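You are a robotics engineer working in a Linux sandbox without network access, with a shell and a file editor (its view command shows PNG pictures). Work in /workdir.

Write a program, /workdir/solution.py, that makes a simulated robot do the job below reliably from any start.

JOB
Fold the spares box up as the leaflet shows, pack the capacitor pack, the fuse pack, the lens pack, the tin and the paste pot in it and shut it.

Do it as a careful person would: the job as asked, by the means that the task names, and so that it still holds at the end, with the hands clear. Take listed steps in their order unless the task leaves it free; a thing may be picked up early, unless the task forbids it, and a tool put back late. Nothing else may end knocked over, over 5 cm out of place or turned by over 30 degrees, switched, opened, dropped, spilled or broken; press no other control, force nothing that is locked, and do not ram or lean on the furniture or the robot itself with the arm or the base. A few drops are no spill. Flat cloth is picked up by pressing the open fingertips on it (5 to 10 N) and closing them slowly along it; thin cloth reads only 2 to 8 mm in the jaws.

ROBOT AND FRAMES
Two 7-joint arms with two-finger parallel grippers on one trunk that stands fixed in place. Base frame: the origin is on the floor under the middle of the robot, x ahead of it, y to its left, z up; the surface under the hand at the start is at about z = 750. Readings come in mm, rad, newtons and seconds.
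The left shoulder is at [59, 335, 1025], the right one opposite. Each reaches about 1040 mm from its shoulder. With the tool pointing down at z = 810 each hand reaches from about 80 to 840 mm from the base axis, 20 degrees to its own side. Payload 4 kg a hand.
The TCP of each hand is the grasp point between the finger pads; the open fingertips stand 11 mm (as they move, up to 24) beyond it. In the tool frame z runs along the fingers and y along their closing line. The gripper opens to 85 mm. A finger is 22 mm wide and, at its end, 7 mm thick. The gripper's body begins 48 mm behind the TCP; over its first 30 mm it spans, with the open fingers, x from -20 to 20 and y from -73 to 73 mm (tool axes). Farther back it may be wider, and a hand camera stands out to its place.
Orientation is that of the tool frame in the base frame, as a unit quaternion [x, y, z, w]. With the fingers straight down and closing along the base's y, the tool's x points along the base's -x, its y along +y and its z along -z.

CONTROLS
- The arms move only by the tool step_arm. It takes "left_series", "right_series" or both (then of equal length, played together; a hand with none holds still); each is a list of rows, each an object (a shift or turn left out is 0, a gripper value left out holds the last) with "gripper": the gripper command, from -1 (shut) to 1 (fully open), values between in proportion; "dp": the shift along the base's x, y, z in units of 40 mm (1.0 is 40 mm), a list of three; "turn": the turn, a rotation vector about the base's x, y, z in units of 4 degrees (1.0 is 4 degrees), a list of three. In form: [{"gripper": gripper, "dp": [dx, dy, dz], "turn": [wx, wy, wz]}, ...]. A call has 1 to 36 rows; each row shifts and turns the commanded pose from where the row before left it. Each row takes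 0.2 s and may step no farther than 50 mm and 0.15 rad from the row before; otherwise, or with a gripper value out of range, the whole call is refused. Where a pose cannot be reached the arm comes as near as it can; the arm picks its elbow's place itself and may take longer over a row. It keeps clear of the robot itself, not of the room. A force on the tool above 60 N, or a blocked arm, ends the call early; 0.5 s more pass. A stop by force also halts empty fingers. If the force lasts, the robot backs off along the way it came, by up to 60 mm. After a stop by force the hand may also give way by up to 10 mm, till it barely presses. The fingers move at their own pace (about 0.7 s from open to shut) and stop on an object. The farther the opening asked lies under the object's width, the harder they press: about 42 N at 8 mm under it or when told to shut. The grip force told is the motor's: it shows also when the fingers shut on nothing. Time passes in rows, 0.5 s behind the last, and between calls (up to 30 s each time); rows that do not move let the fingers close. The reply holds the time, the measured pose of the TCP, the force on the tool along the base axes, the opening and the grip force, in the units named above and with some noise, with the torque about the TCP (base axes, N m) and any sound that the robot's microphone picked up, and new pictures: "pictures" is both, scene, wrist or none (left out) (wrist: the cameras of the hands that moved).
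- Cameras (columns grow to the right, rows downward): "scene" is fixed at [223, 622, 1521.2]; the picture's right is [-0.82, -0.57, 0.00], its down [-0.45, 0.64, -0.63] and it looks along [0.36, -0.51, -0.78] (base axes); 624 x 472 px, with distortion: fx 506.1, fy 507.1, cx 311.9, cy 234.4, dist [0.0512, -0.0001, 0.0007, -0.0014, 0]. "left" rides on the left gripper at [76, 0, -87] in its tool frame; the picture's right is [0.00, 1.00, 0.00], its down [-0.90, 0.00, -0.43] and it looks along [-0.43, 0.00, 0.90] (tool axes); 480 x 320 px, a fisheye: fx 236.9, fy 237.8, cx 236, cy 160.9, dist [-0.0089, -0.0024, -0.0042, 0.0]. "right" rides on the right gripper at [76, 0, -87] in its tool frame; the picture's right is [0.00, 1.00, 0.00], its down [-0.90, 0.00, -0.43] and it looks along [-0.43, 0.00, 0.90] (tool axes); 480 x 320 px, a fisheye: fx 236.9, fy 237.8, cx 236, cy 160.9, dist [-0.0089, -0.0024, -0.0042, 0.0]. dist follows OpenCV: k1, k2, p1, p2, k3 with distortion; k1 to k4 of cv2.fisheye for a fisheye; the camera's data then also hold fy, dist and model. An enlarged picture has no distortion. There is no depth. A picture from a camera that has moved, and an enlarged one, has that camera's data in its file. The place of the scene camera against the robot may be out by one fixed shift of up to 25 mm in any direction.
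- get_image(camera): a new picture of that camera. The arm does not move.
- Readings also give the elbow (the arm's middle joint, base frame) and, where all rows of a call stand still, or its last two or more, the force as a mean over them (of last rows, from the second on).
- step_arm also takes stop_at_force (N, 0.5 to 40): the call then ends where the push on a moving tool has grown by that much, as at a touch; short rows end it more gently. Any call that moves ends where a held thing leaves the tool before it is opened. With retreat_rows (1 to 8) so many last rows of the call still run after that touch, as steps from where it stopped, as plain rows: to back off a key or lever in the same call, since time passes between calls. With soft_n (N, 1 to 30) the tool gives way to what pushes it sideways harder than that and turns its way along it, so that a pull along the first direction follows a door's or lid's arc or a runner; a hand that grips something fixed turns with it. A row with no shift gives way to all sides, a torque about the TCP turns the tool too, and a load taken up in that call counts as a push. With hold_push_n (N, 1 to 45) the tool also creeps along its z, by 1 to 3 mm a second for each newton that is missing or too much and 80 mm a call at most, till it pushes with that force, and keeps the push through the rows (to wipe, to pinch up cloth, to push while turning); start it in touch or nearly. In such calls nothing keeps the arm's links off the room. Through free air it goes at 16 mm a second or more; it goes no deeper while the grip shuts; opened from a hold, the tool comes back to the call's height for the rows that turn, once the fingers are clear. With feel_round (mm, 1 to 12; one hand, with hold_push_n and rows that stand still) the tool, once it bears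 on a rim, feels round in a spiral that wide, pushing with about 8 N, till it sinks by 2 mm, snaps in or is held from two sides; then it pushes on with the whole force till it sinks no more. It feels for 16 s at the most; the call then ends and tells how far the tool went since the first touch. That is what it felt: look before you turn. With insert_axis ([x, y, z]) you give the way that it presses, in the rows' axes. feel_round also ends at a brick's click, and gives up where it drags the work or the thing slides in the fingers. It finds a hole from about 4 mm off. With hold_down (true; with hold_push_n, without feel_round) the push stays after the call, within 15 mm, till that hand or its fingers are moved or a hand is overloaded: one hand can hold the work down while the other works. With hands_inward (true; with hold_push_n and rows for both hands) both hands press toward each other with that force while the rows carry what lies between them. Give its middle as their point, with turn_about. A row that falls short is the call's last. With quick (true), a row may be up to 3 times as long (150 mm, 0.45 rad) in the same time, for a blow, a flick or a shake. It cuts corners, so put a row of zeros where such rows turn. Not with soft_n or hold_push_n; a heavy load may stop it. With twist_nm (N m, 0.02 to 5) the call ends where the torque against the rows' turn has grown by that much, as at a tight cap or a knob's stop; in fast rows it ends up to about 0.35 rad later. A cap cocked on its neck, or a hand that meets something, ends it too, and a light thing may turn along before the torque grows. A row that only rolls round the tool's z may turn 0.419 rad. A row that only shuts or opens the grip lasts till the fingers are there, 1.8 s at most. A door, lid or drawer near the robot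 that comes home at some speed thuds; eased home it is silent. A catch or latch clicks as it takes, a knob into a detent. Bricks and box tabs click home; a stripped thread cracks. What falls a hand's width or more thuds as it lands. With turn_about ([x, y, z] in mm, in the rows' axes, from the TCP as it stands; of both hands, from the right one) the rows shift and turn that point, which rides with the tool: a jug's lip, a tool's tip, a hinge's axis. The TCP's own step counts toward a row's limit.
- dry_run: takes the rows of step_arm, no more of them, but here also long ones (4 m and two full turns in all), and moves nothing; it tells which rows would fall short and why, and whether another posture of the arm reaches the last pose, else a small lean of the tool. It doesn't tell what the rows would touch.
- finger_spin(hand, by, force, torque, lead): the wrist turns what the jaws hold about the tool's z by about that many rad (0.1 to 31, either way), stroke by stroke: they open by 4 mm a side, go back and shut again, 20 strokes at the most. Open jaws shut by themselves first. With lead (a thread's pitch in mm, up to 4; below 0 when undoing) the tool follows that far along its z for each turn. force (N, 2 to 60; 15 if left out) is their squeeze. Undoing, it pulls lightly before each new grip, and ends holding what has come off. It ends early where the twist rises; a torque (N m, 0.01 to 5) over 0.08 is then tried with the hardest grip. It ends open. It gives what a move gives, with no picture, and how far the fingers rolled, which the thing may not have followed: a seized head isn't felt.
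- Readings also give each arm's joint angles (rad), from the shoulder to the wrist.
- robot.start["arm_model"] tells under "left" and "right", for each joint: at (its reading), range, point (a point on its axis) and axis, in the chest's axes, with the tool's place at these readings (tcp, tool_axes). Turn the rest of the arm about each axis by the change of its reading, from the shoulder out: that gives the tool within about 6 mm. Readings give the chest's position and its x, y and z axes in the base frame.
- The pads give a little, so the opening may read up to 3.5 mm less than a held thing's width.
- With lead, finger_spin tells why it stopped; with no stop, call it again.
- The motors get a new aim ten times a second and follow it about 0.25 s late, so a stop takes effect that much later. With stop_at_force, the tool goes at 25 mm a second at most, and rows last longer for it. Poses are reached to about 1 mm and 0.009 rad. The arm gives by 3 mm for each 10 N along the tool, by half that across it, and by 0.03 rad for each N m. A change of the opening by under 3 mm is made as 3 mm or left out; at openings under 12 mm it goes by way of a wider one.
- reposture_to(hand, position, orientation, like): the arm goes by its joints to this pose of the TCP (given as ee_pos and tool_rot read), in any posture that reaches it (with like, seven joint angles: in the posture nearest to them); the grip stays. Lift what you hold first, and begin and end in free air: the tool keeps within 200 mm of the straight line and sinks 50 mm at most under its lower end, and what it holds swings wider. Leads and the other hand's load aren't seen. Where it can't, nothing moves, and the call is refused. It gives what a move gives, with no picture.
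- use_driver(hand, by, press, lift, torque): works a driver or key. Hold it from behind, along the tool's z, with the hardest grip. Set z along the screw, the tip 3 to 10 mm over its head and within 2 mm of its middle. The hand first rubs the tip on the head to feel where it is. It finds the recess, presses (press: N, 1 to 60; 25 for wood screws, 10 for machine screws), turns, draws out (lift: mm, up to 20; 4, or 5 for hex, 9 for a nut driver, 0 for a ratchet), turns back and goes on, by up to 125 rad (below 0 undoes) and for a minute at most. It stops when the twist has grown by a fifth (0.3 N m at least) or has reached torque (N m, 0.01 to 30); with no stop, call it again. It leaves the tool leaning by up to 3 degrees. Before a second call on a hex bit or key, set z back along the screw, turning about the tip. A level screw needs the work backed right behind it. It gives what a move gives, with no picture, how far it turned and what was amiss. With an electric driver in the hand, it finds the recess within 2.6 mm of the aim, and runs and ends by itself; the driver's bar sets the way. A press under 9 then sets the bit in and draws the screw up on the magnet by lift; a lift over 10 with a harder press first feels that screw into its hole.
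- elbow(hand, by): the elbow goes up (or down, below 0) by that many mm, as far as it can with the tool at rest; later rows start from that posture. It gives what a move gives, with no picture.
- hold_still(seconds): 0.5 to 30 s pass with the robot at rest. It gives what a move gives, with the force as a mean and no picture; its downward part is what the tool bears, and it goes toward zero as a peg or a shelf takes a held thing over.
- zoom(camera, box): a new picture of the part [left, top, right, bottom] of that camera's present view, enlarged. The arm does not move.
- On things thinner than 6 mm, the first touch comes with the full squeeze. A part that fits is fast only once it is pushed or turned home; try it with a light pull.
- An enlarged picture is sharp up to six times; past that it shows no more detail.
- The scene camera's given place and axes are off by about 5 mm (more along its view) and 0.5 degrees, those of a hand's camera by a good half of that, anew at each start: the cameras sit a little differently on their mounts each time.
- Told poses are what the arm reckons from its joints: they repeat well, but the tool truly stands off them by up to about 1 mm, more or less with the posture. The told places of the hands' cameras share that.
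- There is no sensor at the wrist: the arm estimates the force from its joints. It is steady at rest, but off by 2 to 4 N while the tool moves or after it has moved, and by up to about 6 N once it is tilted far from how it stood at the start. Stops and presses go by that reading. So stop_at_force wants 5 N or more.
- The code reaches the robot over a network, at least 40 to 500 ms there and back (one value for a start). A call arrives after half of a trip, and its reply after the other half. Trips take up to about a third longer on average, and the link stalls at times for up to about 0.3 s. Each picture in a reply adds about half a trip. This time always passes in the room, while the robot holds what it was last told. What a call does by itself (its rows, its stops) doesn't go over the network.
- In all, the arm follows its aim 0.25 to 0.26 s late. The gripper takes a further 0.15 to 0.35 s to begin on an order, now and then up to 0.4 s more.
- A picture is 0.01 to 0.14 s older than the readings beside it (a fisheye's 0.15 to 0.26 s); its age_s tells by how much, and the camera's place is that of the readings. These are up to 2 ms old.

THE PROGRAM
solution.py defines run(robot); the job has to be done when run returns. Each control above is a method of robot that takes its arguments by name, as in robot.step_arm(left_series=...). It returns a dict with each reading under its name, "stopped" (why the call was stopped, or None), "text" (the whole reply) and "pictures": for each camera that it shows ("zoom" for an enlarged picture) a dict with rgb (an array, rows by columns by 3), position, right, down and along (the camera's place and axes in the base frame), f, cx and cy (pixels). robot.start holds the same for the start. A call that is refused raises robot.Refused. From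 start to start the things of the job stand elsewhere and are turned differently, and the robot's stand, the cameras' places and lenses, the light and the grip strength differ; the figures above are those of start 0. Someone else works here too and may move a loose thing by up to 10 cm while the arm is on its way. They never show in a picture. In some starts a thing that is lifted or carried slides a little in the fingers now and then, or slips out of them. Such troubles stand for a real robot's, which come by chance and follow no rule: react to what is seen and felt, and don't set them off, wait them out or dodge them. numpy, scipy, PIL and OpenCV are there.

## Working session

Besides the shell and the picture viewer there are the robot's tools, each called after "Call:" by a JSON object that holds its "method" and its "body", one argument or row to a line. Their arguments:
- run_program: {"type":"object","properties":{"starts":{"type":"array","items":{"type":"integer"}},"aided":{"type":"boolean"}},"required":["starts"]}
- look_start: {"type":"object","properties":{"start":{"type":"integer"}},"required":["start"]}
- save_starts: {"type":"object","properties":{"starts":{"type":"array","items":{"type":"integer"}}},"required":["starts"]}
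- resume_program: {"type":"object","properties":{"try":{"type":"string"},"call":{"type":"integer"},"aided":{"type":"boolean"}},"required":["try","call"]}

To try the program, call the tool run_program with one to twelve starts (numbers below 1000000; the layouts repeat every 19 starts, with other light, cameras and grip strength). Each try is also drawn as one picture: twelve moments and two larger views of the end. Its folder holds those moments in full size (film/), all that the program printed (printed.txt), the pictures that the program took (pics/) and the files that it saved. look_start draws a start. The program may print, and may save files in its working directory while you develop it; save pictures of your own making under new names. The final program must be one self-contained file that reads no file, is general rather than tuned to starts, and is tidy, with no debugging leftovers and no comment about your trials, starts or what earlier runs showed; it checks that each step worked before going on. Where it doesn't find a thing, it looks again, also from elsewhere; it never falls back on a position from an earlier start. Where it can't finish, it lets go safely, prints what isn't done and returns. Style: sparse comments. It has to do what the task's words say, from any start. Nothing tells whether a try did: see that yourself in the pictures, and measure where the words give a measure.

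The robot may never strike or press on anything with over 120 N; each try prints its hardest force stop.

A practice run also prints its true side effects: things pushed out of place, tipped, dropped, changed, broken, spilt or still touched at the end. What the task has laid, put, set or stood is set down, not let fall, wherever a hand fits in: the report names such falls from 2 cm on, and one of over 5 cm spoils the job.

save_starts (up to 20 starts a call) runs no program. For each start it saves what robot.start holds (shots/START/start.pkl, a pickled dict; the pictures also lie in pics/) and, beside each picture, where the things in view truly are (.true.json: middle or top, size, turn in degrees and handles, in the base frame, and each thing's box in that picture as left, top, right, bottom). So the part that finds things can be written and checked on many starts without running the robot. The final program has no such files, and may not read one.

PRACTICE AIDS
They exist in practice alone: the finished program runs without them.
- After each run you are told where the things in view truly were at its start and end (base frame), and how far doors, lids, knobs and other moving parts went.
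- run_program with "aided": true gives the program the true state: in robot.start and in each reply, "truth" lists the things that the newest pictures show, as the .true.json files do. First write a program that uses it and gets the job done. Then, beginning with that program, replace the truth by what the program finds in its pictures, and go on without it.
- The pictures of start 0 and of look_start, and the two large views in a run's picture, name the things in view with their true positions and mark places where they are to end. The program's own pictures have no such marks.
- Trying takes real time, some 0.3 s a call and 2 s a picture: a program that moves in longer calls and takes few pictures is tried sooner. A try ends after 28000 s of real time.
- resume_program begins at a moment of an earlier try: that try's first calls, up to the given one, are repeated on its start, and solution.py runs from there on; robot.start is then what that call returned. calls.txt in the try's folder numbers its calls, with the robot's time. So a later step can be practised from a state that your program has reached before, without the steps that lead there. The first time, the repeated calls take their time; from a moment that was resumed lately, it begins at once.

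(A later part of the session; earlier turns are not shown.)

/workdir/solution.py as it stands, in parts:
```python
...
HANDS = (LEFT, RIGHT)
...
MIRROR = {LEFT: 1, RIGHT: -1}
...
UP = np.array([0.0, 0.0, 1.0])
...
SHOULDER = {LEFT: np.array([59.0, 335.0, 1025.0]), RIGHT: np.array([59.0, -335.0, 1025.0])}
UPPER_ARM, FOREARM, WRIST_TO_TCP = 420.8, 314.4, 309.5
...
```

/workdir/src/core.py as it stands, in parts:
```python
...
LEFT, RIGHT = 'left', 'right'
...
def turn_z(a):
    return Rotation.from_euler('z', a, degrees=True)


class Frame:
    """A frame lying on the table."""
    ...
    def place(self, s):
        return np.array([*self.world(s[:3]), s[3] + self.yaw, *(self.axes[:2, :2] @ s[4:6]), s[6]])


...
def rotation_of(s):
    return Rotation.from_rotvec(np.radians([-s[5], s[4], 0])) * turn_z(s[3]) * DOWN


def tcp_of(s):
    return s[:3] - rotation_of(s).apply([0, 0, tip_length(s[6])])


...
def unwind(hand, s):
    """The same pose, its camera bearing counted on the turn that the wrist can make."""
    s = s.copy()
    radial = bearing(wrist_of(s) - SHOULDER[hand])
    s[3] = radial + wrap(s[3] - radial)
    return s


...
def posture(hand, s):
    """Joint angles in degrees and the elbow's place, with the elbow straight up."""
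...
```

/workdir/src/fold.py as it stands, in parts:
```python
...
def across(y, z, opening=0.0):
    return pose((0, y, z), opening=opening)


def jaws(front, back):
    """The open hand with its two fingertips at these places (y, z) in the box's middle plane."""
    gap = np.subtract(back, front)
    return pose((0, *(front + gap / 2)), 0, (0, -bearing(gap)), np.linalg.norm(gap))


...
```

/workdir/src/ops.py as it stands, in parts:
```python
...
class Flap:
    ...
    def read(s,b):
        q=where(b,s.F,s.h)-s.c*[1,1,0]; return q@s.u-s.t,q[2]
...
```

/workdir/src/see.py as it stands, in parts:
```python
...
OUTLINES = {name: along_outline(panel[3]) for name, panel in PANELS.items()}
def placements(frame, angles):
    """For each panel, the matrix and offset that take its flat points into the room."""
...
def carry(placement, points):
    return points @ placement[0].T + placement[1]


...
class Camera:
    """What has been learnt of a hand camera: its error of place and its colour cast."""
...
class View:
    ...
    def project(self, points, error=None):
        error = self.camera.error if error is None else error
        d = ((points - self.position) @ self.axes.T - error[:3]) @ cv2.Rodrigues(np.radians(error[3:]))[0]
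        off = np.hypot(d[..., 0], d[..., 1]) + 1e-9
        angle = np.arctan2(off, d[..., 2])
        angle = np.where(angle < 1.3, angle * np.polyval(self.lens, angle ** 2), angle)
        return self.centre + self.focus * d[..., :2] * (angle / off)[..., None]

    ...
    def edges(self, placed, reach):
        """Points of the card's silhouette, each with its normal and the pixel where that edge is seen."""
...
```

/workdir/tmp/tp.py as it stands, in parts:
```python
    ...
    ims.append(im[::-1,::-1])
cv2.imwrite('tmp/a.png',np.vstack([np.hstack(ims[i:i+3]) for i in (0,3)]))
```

```bash
cd /workdir; cat > tmp/lg.sh <<'E'
#!/bin/bash
# lg.sh run start from to
grep -E '^c[0-9]+ ' /workdir/runs/$(printf %03d $1)_start$2/log.txt | awk -v a=$3 -v b=$4 '{n=substr($1,2)+0; if(n>=a&&n<=b) print}' | tr -s ' ' | sed 's/\[ /[/g' | if [ -n "$5" ]; then cat; else sed -E 's/ j\[[^]]*\]//g'; fi
E
chmod +x tmp/lg.sh; tmp/lg.sh 41 9 118 121; tmp/lg.sh 41 9 140 156;  tmp/lg.sh 41 9 62 75 j; echo; tmp/lg.sh 41 12 63 78; sed -n '12,60p' runs/041_start2/out.txt | cut -c1-200
```

```text
c118 t233.4 [-23.1 20.1 58.5] w0.0 F[-0.5 3.3 0.5] | [145.3 -73.4 73.3] w0.0 F[-1.1 0.7 -0.3]
c119 t234.9 [-23.9 19.4 8.1] w0.0 F[-5.3 1.2 17.8] | [143.9 -74.7 73.6] w0.0 F[-1. 0.9 -0.3]
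c120 t236.8 [-23.1 22. 8.4] w0.0 F[-3.2 3.8 7.4] | [143.7 -74.6 73.7] w0.0 F[-1.8 1.2 0.2]
c121 t239.4 [-23.1 20. 129.1] w0.0 F[0.8 0.6 -0.3] | [144. -74.8 130.3] w0.0 F[-1.3 0.6 -0.1]
c140 t275.0 [-18.5 16.1 74.3] w0.0 F[1.2 1.7 2.7] | [144.2 -74.7 75.8] w0.0 F[0.5 -0.4 0.3]
c141 t276.5 [-18. 16.5 16.9] w0.0 F[0.3 1.7 0.7] | [143.7 -75.8 75.8] w0.0 F[0.2 -0.2 0. ]
c142 t278.1 [-18. 16. 8.1] w0.0 F[-5.2 4.4 25.4] | [143.4 -75.8 76.1] w0.0 F[0.3 -0.4 -0.1]
c143 t279.1 [-18.1 16. 8.1] w0.0 F[-3.1 1.5 32.1] | [143.4 -75.9 76.1] w0.0 F[0.3 -0.4 -0.1]
c144 t280.3 [-18. 16. 8.1] w0.0 F[-3.1 1.5 32. ] | [143.5 -75.2 10.4] w0.0 F[-0.2 0.6 0.9]
c145 t284.2 [-18. 16. 8.1] w0.0 F[-3.1 1.6 32. ] | [74.3 -42.7 9.9] w0.0 F[-1.4 -0.1 0.7]
c146 t287.4 [-18. 16. 8.1] w0.0 F[-3.1 1.5 32.4] | [76.6 -96.1 99.6] w0.0 F[-0.3 0.5 1.4]
c147 t288.5 [-17.9 16. 8.1] w0.0 F[-3. 1.5 32.2] | [76.6 -96. 99.5] w0.0 F[-0.4 0.3 1.5]
c148 t288.5 [-17.9 16. 8.1] w0.0 F[-3. 1.5 32.2] | [76.6 -96. 99.5] w0.0 F[-0.4 0.3 1.5]
c149 t291.6 [-18.4 15.2 8.1] w0.0 F[-2.8 1.4 32.1] | [-147.3 -76. 75.3] w0.0 F[-1.4 0.1 -1.1]
c150 t292.7 [-18.4 15.2 8.1] w0.0 F[-3.1 1.4 31.9] | [-147. -76.1 75.2] w0.0 F[-1.4 0. -0.9]
c151 t292.7 [-18.4 15.2 8.1] w0.0 F[-3.1 1.4 31.9] | [-147. -76.1 75.2] w0.0 F[-1.4 0. -0.9]
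c152 t294.9 [-17.4 16.2 8.1] w0.0 F[-2.9 1.5 32. ] | [-146.8 -76.1 9.5] w0.0 F[-2. 0.6 -0.4]
c153 t298.7 [-15.3 28.2 7.8] w0.0 F[-2.5 17.9 33.4] | [-75.4 -60.4 8.8] w0.0 F[-0.3 -31.1 7.7]
c154 t301.3 [-15.1 28.2 7.8] w0.0 F[-2.6 17.3 33.4] | [-78.7 -95.6 100.4] w0.0 F[-0.9 0.8 1.2]
c155 t302.4 [-15.1 28.1 7.8] w0.0 F[-2.6 17. 33.5] | [-78.6 -95.6 100. ] w0.0 F[-0.9 0.8 1.2]
c156 t302.4 [-15.1 28.1 7.8] w0.0 F[-2.6 17. 33.5] | [-78.6 -95.6 100. ] w0.0 F[-0.9 0.8 1.2]
c62 t117.0 [24.6 15.7 74. ] w0.0 F[1.6 0.2 1.8] j[34 49 37 84 -48 78 -32] | [-164.1 -19.6 74.1] w0.0 F[-1.3 0.7 -0.4] j[50 38 -15 93 12 50 99]
c63 t118.5 [24.7 16.4 16.8] w0.0 F[-0.1 1.5 1.3] j[33 54 34 86 -51 73 -29] | [-162.4 -18.4 74. ] w0.0 F[-1.3 0.6 -0.4] j[50 38 -15 93 12 50 99]
c64 t120.1 [25.1 15.8 7.4] w0.0 F[-6.4 3.4 22.8] j[32 55 34 86 -52 72 -28] | [-162.7 -18.4 74.1] w0.0 F[-1.3 0.6 -0.4] j[50 38 -15 93 12 50 99]
c65 t121.1 [25.1 15.9 7.3] w0.0 F[-4.3 2.8 32.4] j[32 55 33 87 -52 71 -27] | [-162.8 -18.5 74.2] w0.0 F[-1.3 0.6 -0.4] j[50 38 -15 93 12 50 99]
c66 t122.1 [25.1 15.9 7.3] w0.0 F[-4.3 2.8 32.7] j[32 55 33 87 -52 71 -27] | [-164.3 -19.4 11.7] w0.0 F[-1.1 1.5 0.1] j[51 44 -13 96 14 41 98]
c67 t123.5 [25.1 15.9 7.3] w0.0 F[-3.9 2.6 32.3] j[32 55 33 87 -52 71 -27] | [-164.5 -19.5 0.2] w0.0 F[-1.2 -0.1 5.5] j[52 45 -13 97 14 40 97]
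c68 t125.0 [25.1 15.9 7.3] w0.0 F[-3.9 2.5 32. ] j[32 55 33 87 -52 71 -27] | [-156.7 -19.6 -0. ] w0.0 F[-8.1 -0.3 2.4] j[50 45 -14 96 14 41 98]
c69 t128.2 [26.2 15.7 7.3] w0.0 F[-2. 2.4 31.1] j[32 55 33 87 -52 71 -27] | [-149.1 -20.4 23.8] w0.0 F[-19.2 -2.2 4.9] j[49 43 -14 94 12 45 102]
c70 t130.0 [26.3 15.8 7.3] w0.0 F[-1.9 2.4 31.7] j[33 55 34 87 -53 71 -27] | [-164. -20. 1.5] w0.0 F[0.7 1.2 1. ] j[52 45 -13 97 14 40 98]
c71 t134.0 [26.3 15.8 7.3] w0.0 F[-1.2 2.3 30.7] j[33 55 34 87 -53 71 -27] | [-84.7 -18.7 22.1] w0.0 F[-10. -4.2 17.4] j[43 46 -15 89 14 47 107]
c72 t134.8 [26.3 15.8 7.3] w0.0 F[-1.1 2.3 30.9] j[33 55 34 87 -53 71 -27] | [-82.8 -18.3 19.8] w0.0 F[-9.3 -5.4 18.4] j[43 46 -15 89 14 47 106]
c73 t141.4 [26.5 15.8 7.3] w0.0 F[-1.4 2.3 31.3] j[33 55 34 87 -53 71 -27] | [-80.1 -18.3 14.7] w0.0 F[-3.8 -2.4 10.3] j[43 47 -14 89 15 46 106]
c74 t143.6 [26.5 15.8 7.3] w0.0 F[-1.6 2.2 31.7] j[33 55 34 87 -53 71 -27] | [-134.7 -19.4 66.7] w0.0 F[-0.7 1. 0.8] j[47 39 -15 92 12 50 102]
c75 t144.4 [26.5 15.8 7.3] w0.0 F[-1.9 2.3 31.4] j[33 55 34 87 -53 71 -27] | [-134.7 -19.6 66.3] w0.0 F[-0.8 1. 0.8] j[47 40 -15 92 12 50 102]

c63 t124.0 [34.9 15.3 74.8] w0.0 F[-1.7 -2.3 -0.3] | [-164.1 -19.7 76.3] w0.0 F[1.5 -0.3 -0.5]
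c64 t125.7 [34.4 15.3 18.1] w0.0 F[-2. -2. 2.1] | [-164.2 -21. 76.3] w0.0 F[1.5 -0.2 -0.6]
c65 t127.4 [34.1 15.5 7.8] w0.0 F[-6.4 -3.5 21. ] | [-164.3 -21.1 76.4] w0.0 F[1.6 -0.2 -0.7]
c66 t128.5 [33.9 15.5 7.5] w0.0 F[-7.8 -3.1 34.4] | [-164.5 -21.2 76.5] w0.0 F[1.5 -0.3 -0.8]
c67 t129.4 [34. 15.5 7.6] w0.0 F[-3. -3.6 35.1] | [-164.4 -21.3 76.5] w0.0 F[1.6 -0.2 -0.8]
c68 t130.4 [34. 15.5 7.6] w0.0 F[-2.9 -3.7 34.8] | [-164.2 -20. 13.1] w0.0 F[-0.4 -0.1 -0.5]
c69 t131.9 [34. 15.5 7.6] w0.0 F[-2.8 -3.7 34.6] | [-164.7 -20.4 -0.7] w0.0 F[1.6 0.6 0.4]
c70 t133.4 [34.1 15.5 7.6] w0.0 F[-2.6 -3.7 34.5] | [-157.5 -20.6 0.3] w0.0 F[-4.8 0.9 -1.3]
c71 t136.7 [34.1 15.6 7.6] w0.0 F[-2.7 -3.7 34.7] | [-137.8 -20.8 24.1] w0.0 F[2.4 1.1 -1.7]
c72 t138.6 [34.1 15.6 7.6] w0.0 F[-2.6 -3.7 34.6] | [-164.8 -21. 3.1] w0.0 F[1.4 -1.2 -1.1]
c73 t142.6 [34.1 15.6 7.6] w0.0 F[-2.7 -3.7 34.6] | [-80.9 -20.3 14.5] w0.0 F[1.5 1. -1.8]
c74 t143.5 [34.2 15.6 7.6] w0.0 F[-2.7 -3.5 34.6] | [-82.8 -20.2 19.6] w0.0 F[0.9 -1.4 -1.4]
c75 t150.2 [34.2 15.6 7.6] w0.0 F[-2.6 -3.5 34.6] | [-82.7 -20.2 19.3] w0.0 F[0.9 -1.4 -1.5]
c76 t154.9 [34.2 15.6 7.6] w0.0 F[-2.5 -3.5 34.8] | [-135.1 -19.7 98.3] w0.0 F[0.5 -1.3 -1.4]
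c77 t156.1 [34.2 15.6 7.6] w0.0 F[-2.5 -3.4 34.6] | [-135.2 -19.6 98.6] w0.0 F[0.4 -1.2 -1.4]
c78 t156.1 [34.2 15.6 7.6] w0.0 F[-2.5 -3.4 34.6] | [-135.2 -19.6 98.6] w0.0 F[0.4 -1.2 -1.4]
   #6 c77 r q0.94 mv [ 0.5 -0.5] -0.1 err [ 1.6 -0.5] -0.0 s+ 93/93 fe+ -39/-38 be+ -39/-38 (0.2s)
fold_ear[1, -1] c77 t150 at [471.  83.] -10
   #7 c82 lr q0.95 mv [-0.7  0.7] -0.3 err [0.9 0.2] -0.3  (0.2s)
   #8 c91 r q0.99 mv [ 1.  -0.7] 0.1 err [ 1.9 -0.5] -0.2 s+ 86/86 fe+ 83/82 (0.2s)
fold_ear[-1, -1] c91 t174 at [471.  83.] -10
   #9 c94 r q0.85 mv [-0.9  0.4] 0.1 err [ 1.  -0.1] -0.0  (0.1s)
   #10 c99 r q0.75 mv [2.1 9.6] -4.1 err [ 5.5 -0.2] 0.7 fe- 14/94 (0.2s)
  TROUBLE c99: the ear did not stay in
   #11 c114 lrl q0.95 mv [-4.4 -0.3] -0.4 err [ 1.2 -0.5] 0.2 s- 95 fe- 24 (1.2s)
fold_ear[-1, -1] c114 t214 at [470.  93.] -15
   #12 c118 lr q0.90 mv [-0.1  0.4] 0.0 err [ 1.  -0.1] 0.2 fe- 31/94 (0.2s)
  note c120 t228: ['stopped in row 5 (left hand): the force on the tool passed its limit at 60 N (the readings are from after the stop); the commanded pose is now the measured one']
  TROUBLE c120: stopped in row 5 (left hand): the force on the tool passed its limit at 60 N (the readings are from after the stop); the commanded pose is now the mea
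   #13 c135 lrl q0.96 mv [ 0.2 -0.4] 0.0 err [ 1.2 -0.5] 0.2 fe- 35 (1.6s)
fold_ear[-1, -1] c135 t255 at [470.  93.] -15
   #14 c139 lr q0.92 mv [-0.1  0.4] -0.0 err [ 1.1 -0.1] 0.2 fe- 39/94 (0.2s)
   #15 c147 r q0.98 mv [ 0.7 11.6] -4.8 err [ 1.8 -0.3] -0.0 fe- 83/94 (0.2s)
lift_front c147 t278 at [474. 105.] -19
   #16 c150 r q0.96 mv [-1.4 -0.5] 0.3 err [ 0.3 -0.4] 0.4 fe- 83/94 (0.1s)
   #17 c158 r q0.97 mv [ 2.9 -0.5] 0.5 err [1.5 0.9] -0.1 fw 12/0 fe- 83/94 be+ -39 (0.2s)
  TROUBLE c158: the front wall did not come up
   #18 c173 lrl q0.96 mv [ 0.  -1.9] 0.4 err [ 1.5 -1.1] 0.3 fw 2 (1.5s)
lift_front c173 t322 at [474. 102.] -18
   #19 c177 lr q0.93 mv [-0.1  0.2] -0.2 err [ 1.4 -0.8] 0.2 fe- 84/94 be+ -33 (0.2s)
   #20 c188 r q1.00 mv [1.  0.7] -0.0 err [1.8 0.3] -0.2 fw 35/34 fe- 84/94 be+ -39 (0.2s)
curl_front c188 t351 at [475. 102.] -18
   #21 c191 r q0.91 mv [-0.3  0.2] 0.2 err [1.4 0.5] -0.0 fe- 85/94 (0.1s)
   #22 c205 r q1.00 mv [-0.  -0.7] 0.1 err [ 1.5 -0.6] 0.1 fw 51/51 wt 57/40 iw 32/7 fe- 85/94 s+ 91/92 (0.2s)
lock_front c205 t383 at [475. 102.] -18
   #23 c208 r q0.97 mv [0.1 1.6] -0.0 err [1.6 1. ] 0.1 wt 58/40 iw 33/7 fe- 85/94 (0.1s)
  note c217 t405: ['stopped in row 3 (left hand): the force on the tool passed its limit at 66 N (the readings are from after the stop); the commanded pose is now the measured one']
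  TROUBLE c217: stopped in row 3 (left hand): the force on the tool passed its limit at 66 N (the readings are from after the stop); the commanded pose is now the mea
  CLEAR 2 at 3 of 4 _persist2 1226
  CLEAR 2 at 0 of 5 let_go 751
  note c219 t412: ['the right upper arm leant on something, up to 35 N', 'stopped in row 18 (right hand): the arm was blocked (upper arm on something outside); the commanded pose is now the measured o
  note c220 t414: ['the right upper arm leant on something, up to 12 N']
  note c221 t416: ['the right upper arm leant on something, up to 77 N', 'hardest press of base, trunk or arm so far: 77 N', 'stopped in row 5 (right hand): the arm was blocked (upper arm on something
```

```bash
cd /workdir; tmp/lg.sh 41 2 208 221 j; grep -E "^right_elbow" runs/041_start2/log.txt | tail -6; tmp/lg.sh 41 2 150 156; grep -n -A3 "^fold_ear\[-1" runs/041_start11/out.txt | cut -c1-150 | head; grep TROUBLE runs/041_start11/out.txt | cut -c1-120
```

```text
c208 t386.2 [-24.5 11.2 7.3] w0.0 F[-3.7 -2.2 44.1] j[14 44 11 109 -54 47 -37] | [-0.9 -97.9 108.9] w0.0 F[-0.7 -1.2 1.3] j[59 38 30 88 -21 59 -43]
c209 t390.5 [-24.7 9.7 7.3] w0.0 F[-3.6 -2. 44. ] j[14 44 11 109 -54 47 -37] | [-0. -84.4 52.7] w77.5 F[-0.4 -0. 1.1] j[-22 76 -72 126 -46 -32 28]
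c210 t392.4 [-24.6 9.7 7.3] w0.0 F[-3.6 -1.8 43.9] j[14 44 11 109 -54 47 -37] | [-0.1 -47.9 54.8] w73.4 F[0.2 -7.3 2.5] j[-16 74 -71 122 -49 -31 27]
c211 t394.0 [-24.6 9.7 7.3] w0.0 F[-3.6 -1.9 43.8] j[14 44 11 109 -54 47 -37] | [-0.3 -53.4 41.3] w57.5 F[1.6 -9.6 3.9] j[-4 57 -59 112 -91 -25 52]
c212 t396.4 [-24.6 9.8 7.3] w0.0 F[-3.9 -1.9 44. ] j[14 44 11 109 -54 47 -37] | [-0.7 -54.3 27.2] w50.3 F[0.6 0.4 1.2] j[15 63 -60 81 -123 -68 79]
c213 t398.4 [-24.6 9.8 7.3] w0.0 F[-3.4 -1.8 43.6] j[14 44 11 109 -54 47 -37] | [-0.6 -55.8 14.4] w49.3 F[-1.5 -0.8 9.7] j[15 64 -59 82 -122 -67 78]
c214 t400.7 [-24.6 9.7 7.3] w0.0 F[-4. -1.8 45. ] j[14 44 11 109 -54 47 -37] | [-0.5 -60.6 9.3] w40.5 F[-1.6 3.7 2.2] j[15 64 -59 83 -122 -66 78]
c215 t402.5 [-24.6 9.7 7.3] w0.0 F[-3.6 -2.1 44.1] j[14 44 11 109 -54 47 -37] | [-0.7 -60.5 8.6] w38.8 F[0.5 12.4 1.4] j[15 64 -59 84 -122 -65 78]
c216 t404.1 [-24.5 9.6 7.3] w0.0 F[-3.3 -2.4 44. ] j[14 44 11 109 -54 47 -37] | [-0.7 -60.5 8.3] w37.7 F[1.3 12.7 1.8] j[14 64 -59 84 -122 -65 78]
c217 t405.3 [-24. 3.3 15.9] w0.0 F[-1.3 -0.2 1.5] j[15 43 11 109 -53 48 -38] | [-2.5 -60.6 33.8] w40.1 F[0.1 0.1 0.6] j[14 61 -60 84 -124 -67 78]
c218 t407.9 [-25. 4.4 130.1] w0.0 F[-1.6 -1.2 0.7] j[18 30 15 104 -43 61 -53] | [-2.8 -60.6 129.5] w56.4 F[-0.8 -0.6 1.9] j[13 55 -65 77 -130 -77 83]
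c219 t412.1 [-204.3 326. 246.2] w0.0 F[-0.8 -1.2 -0.1] j[-8 9 20 103 -4 70 27] | [50.5 -453.5 246.8] w0.0 F[-0.1 -0.1 0. ] j[-61 44 -106 106 -138 -89 129]
c220 t413.5 [-203.7 325.4 245.8] w0.0 F[-0.8 -0.9 0. ] j[-8 9 20 103 -4 70 27] | [50.6 -454. 246.6] w0.0 F[0. -0.1 0. ] j[-61 44 -106 106 -138 -89 129]
c221 t415.8 [-208.6 333.9 248.6] w0.0 F[-1.2 0.2 -0.2] j[-9 9 20 102 -3 70 30] | [50.2 -456.8 252.2] w0.0 F[-0.8 0.7 0.8] j[-63 41 -105 106 -139 -88 133]
c150 t281.2 [-17.7 13.6 6.9] w0.0 F[-4.5 11.8 31.6] | [-112.8 -154.3 75.7] w0.0 F[0.9 -0.1 1. ]
c151 t282.4 [-16.3 14.1 7. ] w0.0 F[-4.2 11.7 31.8] | [-112.8 -154.9 12.8] w0.0 F[-1.5 0.2 1.5]
c152 t283.8 [-16.2 14. 7. ] w0.0 F[-4.2 11.5 31.2] | [-112.7 -154.2 -0.5] w0.0 F[1.1 -0.1 6.1]
c153 t285.2 [-15.7 13.3 7.2] w0.0 F[-2.8 10.6 30.3] | [-107.3 -155.7 -0.4] w0.0 F[-10.7 -1.4 2.9]
c154 t288.7 [-14.7 11.6 6.9] w0.0 F[-0.4 8.6 30.3] | [-99.3 -144.2 39.3] w0.0 F[-0.2 -0.6 0.7]
c155 t292.1 [-14.7 11.5 6.9] w0.0 F[-0.5 8.3 30.9] | [-99.2 -88.8 77.3] w0.0 F[-0.9 -0.4 -0.6]
c156 t294.1 [-14.8 11.4 6.9] w0.0 F[-0.9 8.3 31.1] | [19.6 -120.7 120.7] w0.0 F[-2. -0.1 -0.1]
16:fold_ear[-1, -1] c93 t172 at [446. 168.] -39
17-   #9 c96 r q0.70 mv [-0.9  0.2] 0.1 err [ 1.8 -3.5] 0.1  (0.1s)
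18-   #10 c101 r q0.93 mv [0.4 0.1] -0.2 err [ 2.2 -3.3] -0.0 fe- 8/84 (0.1s)
19-  TROUBLE c101: the ear did not stay in
--
21:fold_ear[-1, -1] c116 t211 at [446. 172.] -39
22-   #12 c120 lr q0.75 mv [ 1.2 -1.9] 0.1 err [ 1.9 -2.9] 0.2 fe- 21/84 be+ -33 (0.1s)
23-   #13 c128 r q0.90 mv [-0.5 -0.7] -0.2 err [ 1.4 -3.6] -0.0 fe- 9/85 (0.2s)
24-  TROUBLE c128: the ear did not stay in
--
  TROUBLE c101: the ear did not stay in
  TROUBLE c128: the ear did not stay in
  TROUBLE c149: stopped in row 5 (left hand): the force on the tool passed its limit at 66 N (the readings are from afte
```

View /workdir/runs/041_start2/film.png

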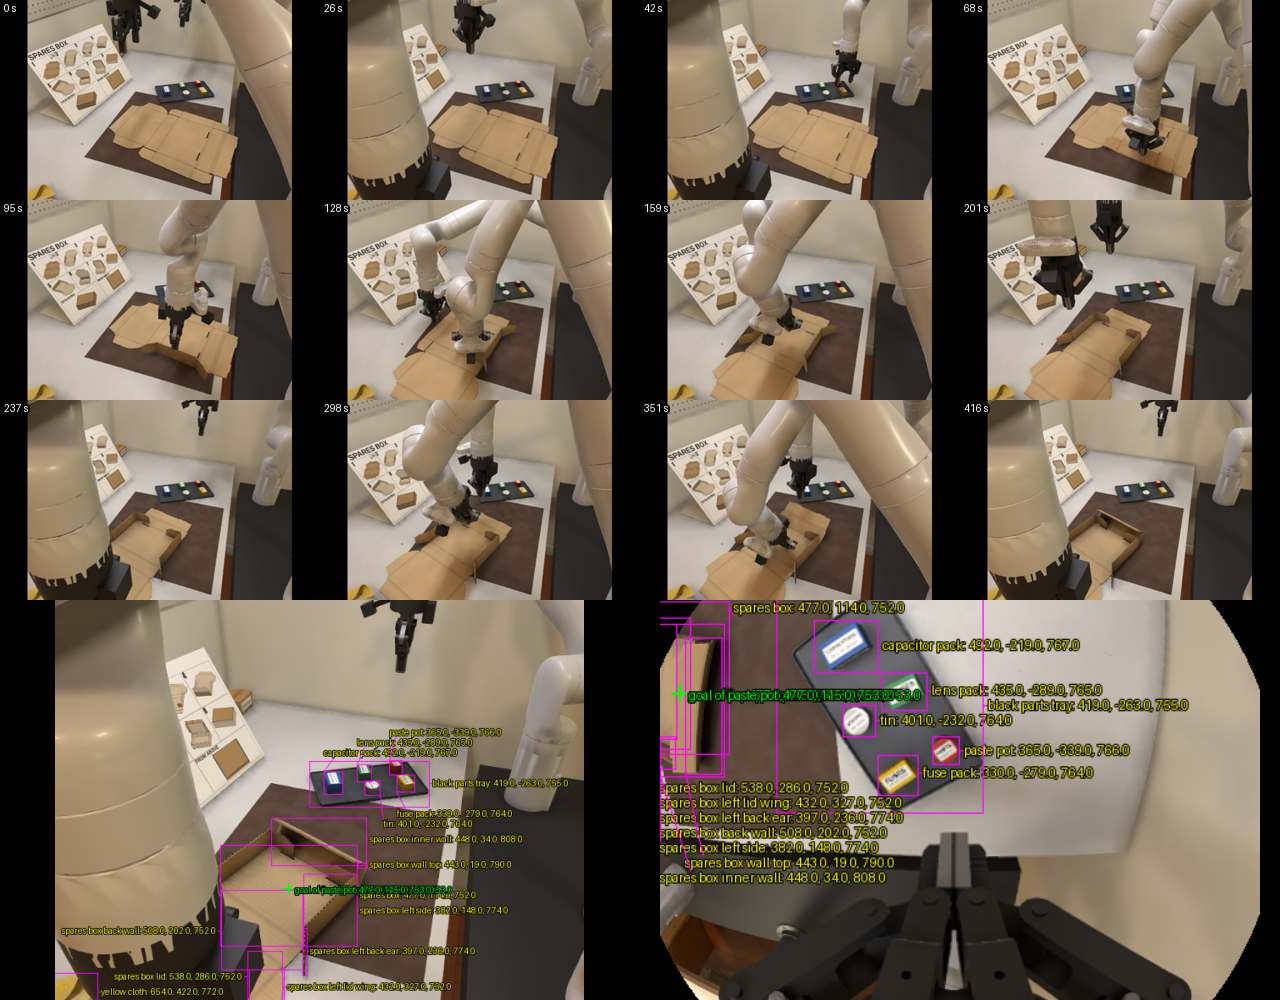

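```bash
cd /workdir; tmp/lg.sh 41 9 214 223 j | sed 's/.*| //' ; grep -E "^t[0-9]" runs/031_start9/log.txt | sed 's/.*| //' | head -4; cat > tmp/ik.py <<'E'
import os,sys,re; os.chdir('/workdir/tmp/m'); sys.path.insert(0,'/workdir')
from solution import *
AX=np.array([(0,0,-1),(0,1,0),(0,0,1),(0,1,0),(0,0,1),(0,1,0),(0,0,1)],float)
def fk(h,q):
    q=q*MIRROR[h]**np.arange(1,8); R=np.eye(3); p=SHOULDER[h].copy(); A=[];P=[]
    for i in range(7):
        A.append(R@AX[i]*MIRROR[h]**(i+1)); P.append(p.copy()); R=R@Rotation.from_rotvec(AX[i]*q[i]).as_matrix()
        p=p+R[:,2]*{2:UPPER_ARM,4:FOREARM,6:WRIST_TO_TCP}.get(i,0)
    J=np.array([np.r_[np.cross(a,p-o),a] for a,o in zip(A,P)]).T
    return p,Rotation.from_matrix(R),J,P[3]
def follow(h,q,q1,n=40,W=np.ones(7)):
    p0,R0,_,_=fk(h,q); p1,R1,_,_=fk(h,q1); dr=(R1*R0.inv()).as_rotvec()
    for t in np.linspace(0,1,n+1)[1:]:
        for _ in range(2):
            p,R,J,_=fk(h,q); e=np.r_[p0+t*(p1-p0)-p,(Rotation.from_rotvec(t*dr)*R0*R.inv()).as_rotvec()]
            q=q+W*(np.linalg.pinv(J*W)@e)
    return q
def swivel(h,q):
    p,R,_,e=fk(h,q); w=p-R.apply([0,0,WRIST_TO_TCP]); d=w-SHOULDER[h]; d/=np.linalg.norm(d); up=UP-d*d[2]; up/=np.linalg.norm(up); v=e-SHOULDER[h]
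    return np.degrees(np.arctan2(v@np.cross(d,up),v@up))
if __name__=='__main__':
  for run in ('041_start2','041_start9'):
    t=open(f'/workdir/runs/{run}/log.txt').read()
    for h in HANDS:
        Q=np.array([eval(m) for m in re.findall(h+r'_joint angles: (\[.*\])',t)]); out=[]
        for i in range(len(Q)-1):
            if abs(swivel(h,Q[i+1])-swivel(h,Q[i]))>5: out.append('c%d %.0f>%.0f(%.0f)'%(i+2,swivel(h,Q[i]),swivel(h,Q[i+1]),swivel(h,follow(h,Q[i],Q[i+1]))))
        print(run,h,' '.join(out[:16]+out[-8:]))
E
python3 tmp/ik.py
```

```text
[-0.6 -99.3 109.9] w0.0 F[-0.3 -0.6 0.8] j[72 46 56 88 -39 68 -28]
[-0.2 -85.5 53.7] w78.1 F[0.1 1.3 0.1] j[38 45 23 128 -119 57 70]
[0. -47.8 54.9] w73.9 F[1.7 -2.6 1. ] j[42 45 22 123 -119 51 63]
[-0.2 -51.7 42. ] w57.9 F[1.5 -4.7 -1.2] j[47 40 21 114 -91 32 31]
[-0.3 -53.9 28.8] w50.4 F[2.2 6.6 0.2] j[67 53 44 84 -41 59 -31]
[0.4 -54.1 21.5] w50.4 F[-1.3 2.6 21.5] j[67 54 44 84 -41 58 -31]
[0.3 -56.2 21.4] w50.4 F[-0.1 10.8 16.5] j[67 53 43 85 -42 57 -30]
[0.3 -57.7 21.3] w50.4 F[1.1 15.9 14.1] j[66 53 43 86 -42 56 -30]
[0.3 -58. 21.3] w50.4 F[1.1 14.3 14.5] j[66 53 43 86 -42 56 -30]
[-1. -69. 86.7] w29.6 F[1.2 -0.1 0.9] j[67 47 46 83 -36 65 -34]
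[397.4  91.7 757.1 -33.4  -0.1  -0.1  38.1] F[1.9 2.7 0.1] j[ 63  49  20  86 -20  48 -69]
[397.4  91.7 757.1 -33.4  -0.1  -0.1  38.1] F[1.9 2.7 0.1] j[ 63  49  20  86 -20  48 -69]
[395.4  88.9 754.  -33.    0.1  -0.1  25.6] F[ 0.3  3.5 -0.2] j[ 62  49  19  87 -20  48 -69]
[395.4  88.9 754.  -33.    0.1  -0.1  25.6] F[ 0.3  3.5 -0.2] j[ 62  49  19  87 -20  48 -69]
041_start2 left 
041_start2 right 
041_start9 left 
041_start9 right 
```

```bash
cd /workdir; python3 - <<'E'
s=open('tmp/ik.py').read()
s=s.replace('''Q=np.array([eval(m) for m in re.findall(h+r'_joint angles: (\\[.*\\])',t)])''','''Q=np.radians([[int(x) for x in m.split()] for m in re.findall(r' j\\[([^\\]]*)\\]',t)])[HANDS.index(h)::2]''')
open('tmp/ik.py','w').write(s)
E
python3 tmp/ik.py
```

```text
041_start2 left c2 -14>-4(-3) c6 -4>6(5) c10 6>16(16) c14 16>6(6) c28 6>12(8) c49 12>-15(32) c55 -16>-2(-3) c59 -3>11(-36) c101 11>5(5) c103 5>15(14) c107 15>5(4) c111 5>-4(-4) c115 -4>10(-36) c122 10>4(5) c124 4>13(11) c128 13>3(3) c124 4>13(11) c128 13>3(3) c132 3>-6(-6) c136 -6>9(-36) c162 4>12(11) c166 12>2(3) c170 2>-6(-6) c174 -6>9(-40)
041_start2 right c2 -21>-15(-16) c6 -15>-0(1) c10 -0>17(17) c15 17>-2(-3) c18 -2>-8(-8) c59 -1>17(19) c79 16>-15(47) c101 -11>-2(-3) c103 -2>-25(-21) c107 -25>-8(-8) c111 -8>8(8) c115 8>-13(-14) c122 -12>-3(-3) c124 -3>-30(-25) c128 -30>-11(-11) c132 -11>5(5) c162 -3>-30(-27) c166 -30>-12(-12) c170 -12>5(4) c174 5>-15(-15) c198 -22>-16(-16) c209 -19>68(63) c211 65>46(46) c219 51>63(60)
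041_start9 left c2 -2>4(5) c6 4>15(14) c10 15>31(31) c14 31>10(10) c28 10>22(23) c49 23>3(57) c55 4>10(10) c59 10>28(29) c79 27>9(11) c81 9>26(24) c85 26>12(12) c89 12>2(2) c93 2>25(-31) c114 24>9(10) c115 9>21(21) c122 19>9(9) c235 8>-1(-1) c239 -1>17(-30) c256 16>7(7) c258 7>19(18) c262 19>7(7) c266 7>-2(-2) c270 -2>15(-31) c288 14>6(6)
041_start9 right c2 -32>-24(-23) c6 -24>-7(-7) c10 -7>10(9) c15 10>-8(-9) c28 -9>-17(-16) c48 -17>-2(-2) c59 -2>9(11) c79 10>-2(-2) c81 -2>-17(-14) c85 -17>1(-0) c89 1>16(17) c110 19>-2(19) c114 -2>-33(-33) c122 -38>-5(-6) c124 -5>-45(-42) c128 -45>-24(-24) c256 -30>-5(-5) c258 -5>-42(-39) c262 -42>-21(-21) c266 -21>-4(-5) c270 -4>-31(-30) c278 -31>-7(-11) c281 -3>-28(-29) c288 -28>-4(-5)
```

```bash
cd /workdir; cat > tmp/ik2.py <<'E'
exec(open('/workdir/tmp/ik.py').read().split("if __name__")[0])
def play(h,F,way,reset=(0,)):
    out=[]; q=None; prev=None
    for i,s in enumerate(way):
        s=unwind(h,F.place(s))
        if q is not None:
            for t in np.linspace(0,1,25)[1:]:
                u=prev+t*(s-prev)
                for _ in range(2):
                    p,R,J,_=fk(h,q); q=q+np.linalg.pinv(J)@np.r_[tcp_of(u)-p,(rotation_of(u)*turn_z(180)*R.inv()).as_rotvec()]
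            out.append('%.0f/%.0f'%(swivel(h,q),np.degrees(q[5])))
        if i in reset: q=np.radians(posture(h,s)[0]); out.append('|')
        prev=s
    return ' '.join(out)
if __name__=='__main__':
 for F in [Frame(470,80,-10),Frame(450,170,-40),Frame(485,125,-30),Frame(470,60,0),Frame(475,-5,-15)]:
    way=[across(-100,110),jaws((-135,75),(-72,105)),jaws((-135,60),(-82,116)),jaws((-112,24),(-60,82)),jaws((-71,28),(-22,82)),jaws((-71,28),(-27,56)),jaws((-71,25),(-42,25))]
    print(play(RIGHT,F,way),'   ',play(RIGHT,F,way,(0,1)),'   ',play(RIGHT,F,way,(0,1,2)))
E
python3 tmp/ik2.py
```

```text
| 12/23 43/2 48/-5 46/-6 21/10 -9/49     | 12/23 | 20/23 21/24 22/21 9/18 -21/52     | 12/23 | 20/23 | 1/43 2/40 -2/28 -27/54
| -1/10 -4/-36 -5/-43 -4/-36 -2/-5 1/55     | -1/10 | -7/-36 -8/-43 -8/-36 -3/-5 6/55     | -1/10 | -7/-36 | 0/44 -0/36 -1/5 -4/-55
| 7/12 24/-30 25/-37 25/-31 12/-4 -6/53     | 7/12 | 38/-33 42/-39 40/-34 16/-5 -23/57     | 7/12 | 38/-33 | -1/44 0/37 9/4 25/-57
| 12/33 33/23 38/17 38/14 18/22 -8/48     | 12/33 | 12/38 16/33 17/30 5/30 -19/51     | 12/33 | 12/38 | 2/46 3/43 -4/37 -25/53
| 13/21 44/2 50/-6 49/-8 23/7 -11/43     | 13/21 | 11/34 13/34 14/31 10/18 -20/46     | 13/21 | 11/34 | 1/45 2/42 1/26 -24/48
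```

```bash
cd /workdir; cat > tmp/lv.py <<'E'
import os,sys,pickle,glob; os.makedirs('/workdir/tmp/m',exist_ok=True); os.chdir('/workdir')
for _f in ('core','see','plan','things'): exec(open(f'src/{_f}.py').read())
np.set_printoptions(precision=1,suppress=True,linewidth=200)
def rundir(run,start): return glob.glob('runs/%03d_start%d'%(run,start))[0]
def views_of(d,L):
    C={}
    for h,v in L['cams'].items(): C[h]=Camera(h); vars(C[h]).update(v)
    return [View({**p,'rgb':cv2.imread(f'{d}/pics/{c:03d}_{h}.png')[...,::-1]},poses,C[h]) for h,c,p,poses in L['shots']]
def load(run,start,name='looks'):
    d=rundir(run,start); return d,pickle.load(open(f'{d}/{name}.pkl','rb'))
def overlay(v,frame,angles,reach=3,z=1.6):
    im=np.clip(v.rgb[...,::-1]*(0.6+0.4*v.clear[...,None]),0,255).astype(np.uint8); im=cv2.resize(im,None,fx=z,fy=z,interpolation=cv2.INTER_CUBIC)
    pl=placements(frame,angles); P=lambda q:(((q+.5)*z-.5)*16).astype(np.int32)
    for n,(p,_) in OUTLINES.items(): cv2.polylines(im,[P(v.project(carry(pl[n],p)))],True,(255,0,0),1,cv2.LINE_AA,4)
    for n,e in v.edges(pl,reach)[0].items():
        for q in e[2]: cv2.circle(im,tuple(int(a) for a in P(q)),24,(0,255,0),-1,cv2.LINE_AA,4)
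    return im
def grid(ims,cols=2):
    while len(ims)%cols: ims.append(ims[0]*0)
    cv2.imwrite('tmp/a.png',np.vstack([np.hstack(ims[i:i+cols]) for i in range(0,len(ims),cols)]))
if __name__=='__main__':
    ims=[]
    for a in sys.argv[1:]:
        run,start,i,*k=a.split(':'); d,D=load(int(run),int(start)); L=D[int(i)]
        for v in views_of(d,L)[:2]:
            if k and k[0]=='c': ims.append(cv2.resize(np.uint8(np.dstack([v.card*255]*3)),None,fx=1.6,fy=1.6))
            elif k and k[0]=='r': ims.append(cv2.resize(np.uint8(v.rgb[...,::-1].clip(0,255)),None,fx=1.6,fy=1.6,interpolation=cv2.INTER_CUBIC))
            else: f,an=L['true' if k and k[0]=='t' else 'post']; ims.append(overlay(v,Frame(*f),an))
    grid(ims)
E
ls runs/041_start11/pics | tail -22 | head -4; python3 tmp/lv.py 41:11:10 41:11:10:c 41:11:9:t 41:9:21:t
```

```text
147_left.json
147_left.png
148_right.json
148_right.png[ WARN:0@0.394] global loadsave.cpp:275 findDecoder imread_('runs/041_start11/pics/101_right.png'): can't open/read file: check file path/integrity
Traceback (most recent call last):
  File "/workdir/tmp/lv.py", line 25, in <module>
    for v in views_of(d,L)[:2]:
             ~~~~~~~~^^^^^
  File "/workdir/tmp/lv.py", line 8, in views_of
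    return [View({**p,'rgb':cv2.imread(f'{d}/pics/{c:03d}_{h}.png')[...,::-1]},poses,C[h]) for h,c,p,poses in L['shots']]
                            ~~~~~~~~~~~~~~~~~~~~~~~~~~~~~~~~~~~~~~~^^^^^^^^^^
TypeError: 'NoneType' object is not subscriptable
```

View /workdir/tmp/a.png

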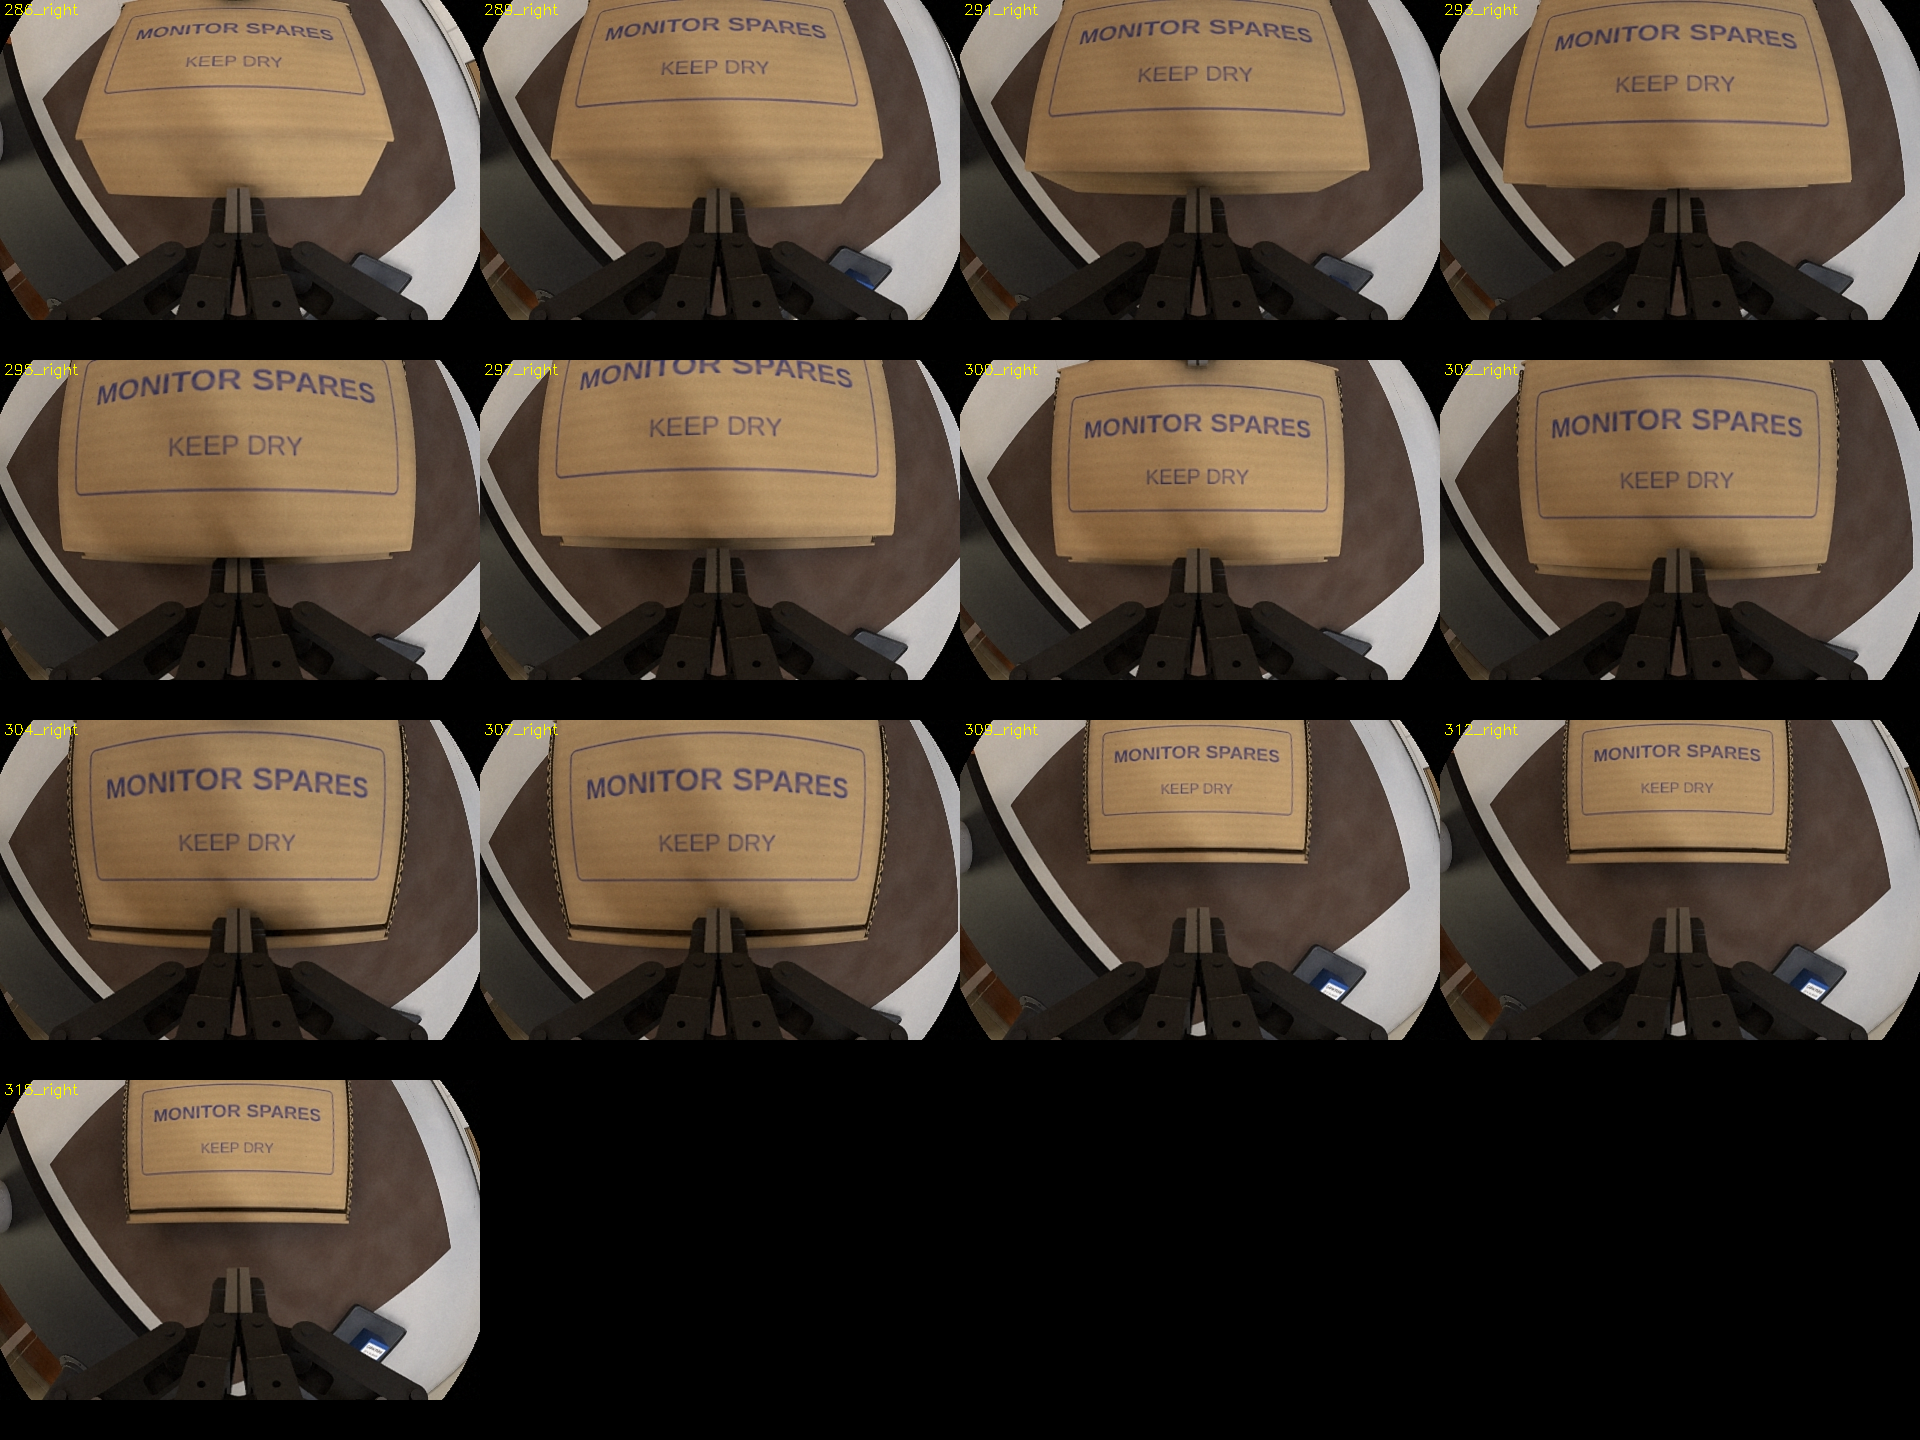

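```bash
cd /workdir; rm tmp/a.png; python3 - <<'E'
s=open('tmp/lv.py').read()
s=s.replace('''    return [View({**p,'rgb':cv2.imread(f'{d}/pics/{c:03d}_{h}.png')[...,::-1]},poses,C[h]) for h,c,p,poses in L['shots']]''','''    return [View({**p,'rgb':cv2.imread(pic(d,h,p))[...,::-1]},poses,C[h]) for h,c,p,poses in L['shots']]
import json,functools
@functools.cache
def _index(d,h): return [(f[:-4]+'png',json.load(open(f))) for f in sorted(glob.glob(f'{d}/pics/*_{h}.json'))]
def pic(d,h,p): return min(_index(d,h),key=lambda e:np.abs(np.subtract(e[1]['position'],p['position'])).sum()+abs(e[1].get('age_s',0)-p.get('age_s',0))*10)[0]''')
open('tmp/lv.py','w').write(s)
E
python3 tmp/lv.py 41:11:10 41:11:10:c 41:11:9:t 41:9:21:t; tail -2 runs/041_start11/calls.txt; tail -1 runs/041_start11/log.txt | cut -c1-20; cat runs/041_start11/pics/148_right.json | cut -c1-600
```

```text
150 275.1 s step_arm
151 279.4 s step_arm
c151 t279.4 [-253.4 
{"position": [344.9, 116.1, 932.3], "right": [-0.6289, -0.7775, -0.0007], "down": [-0.7019, 0.5674, 0.4306], "along": [-0.3344, 0.2712, -0.9026], "f": 236.9, "cx": 236.0, "cy": 160.9, "fy": 237.8, "dist": [-0.0089, -0.0024, -0.0042, 0.0], "model": "fisheye", "age_s": 0.172}
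```

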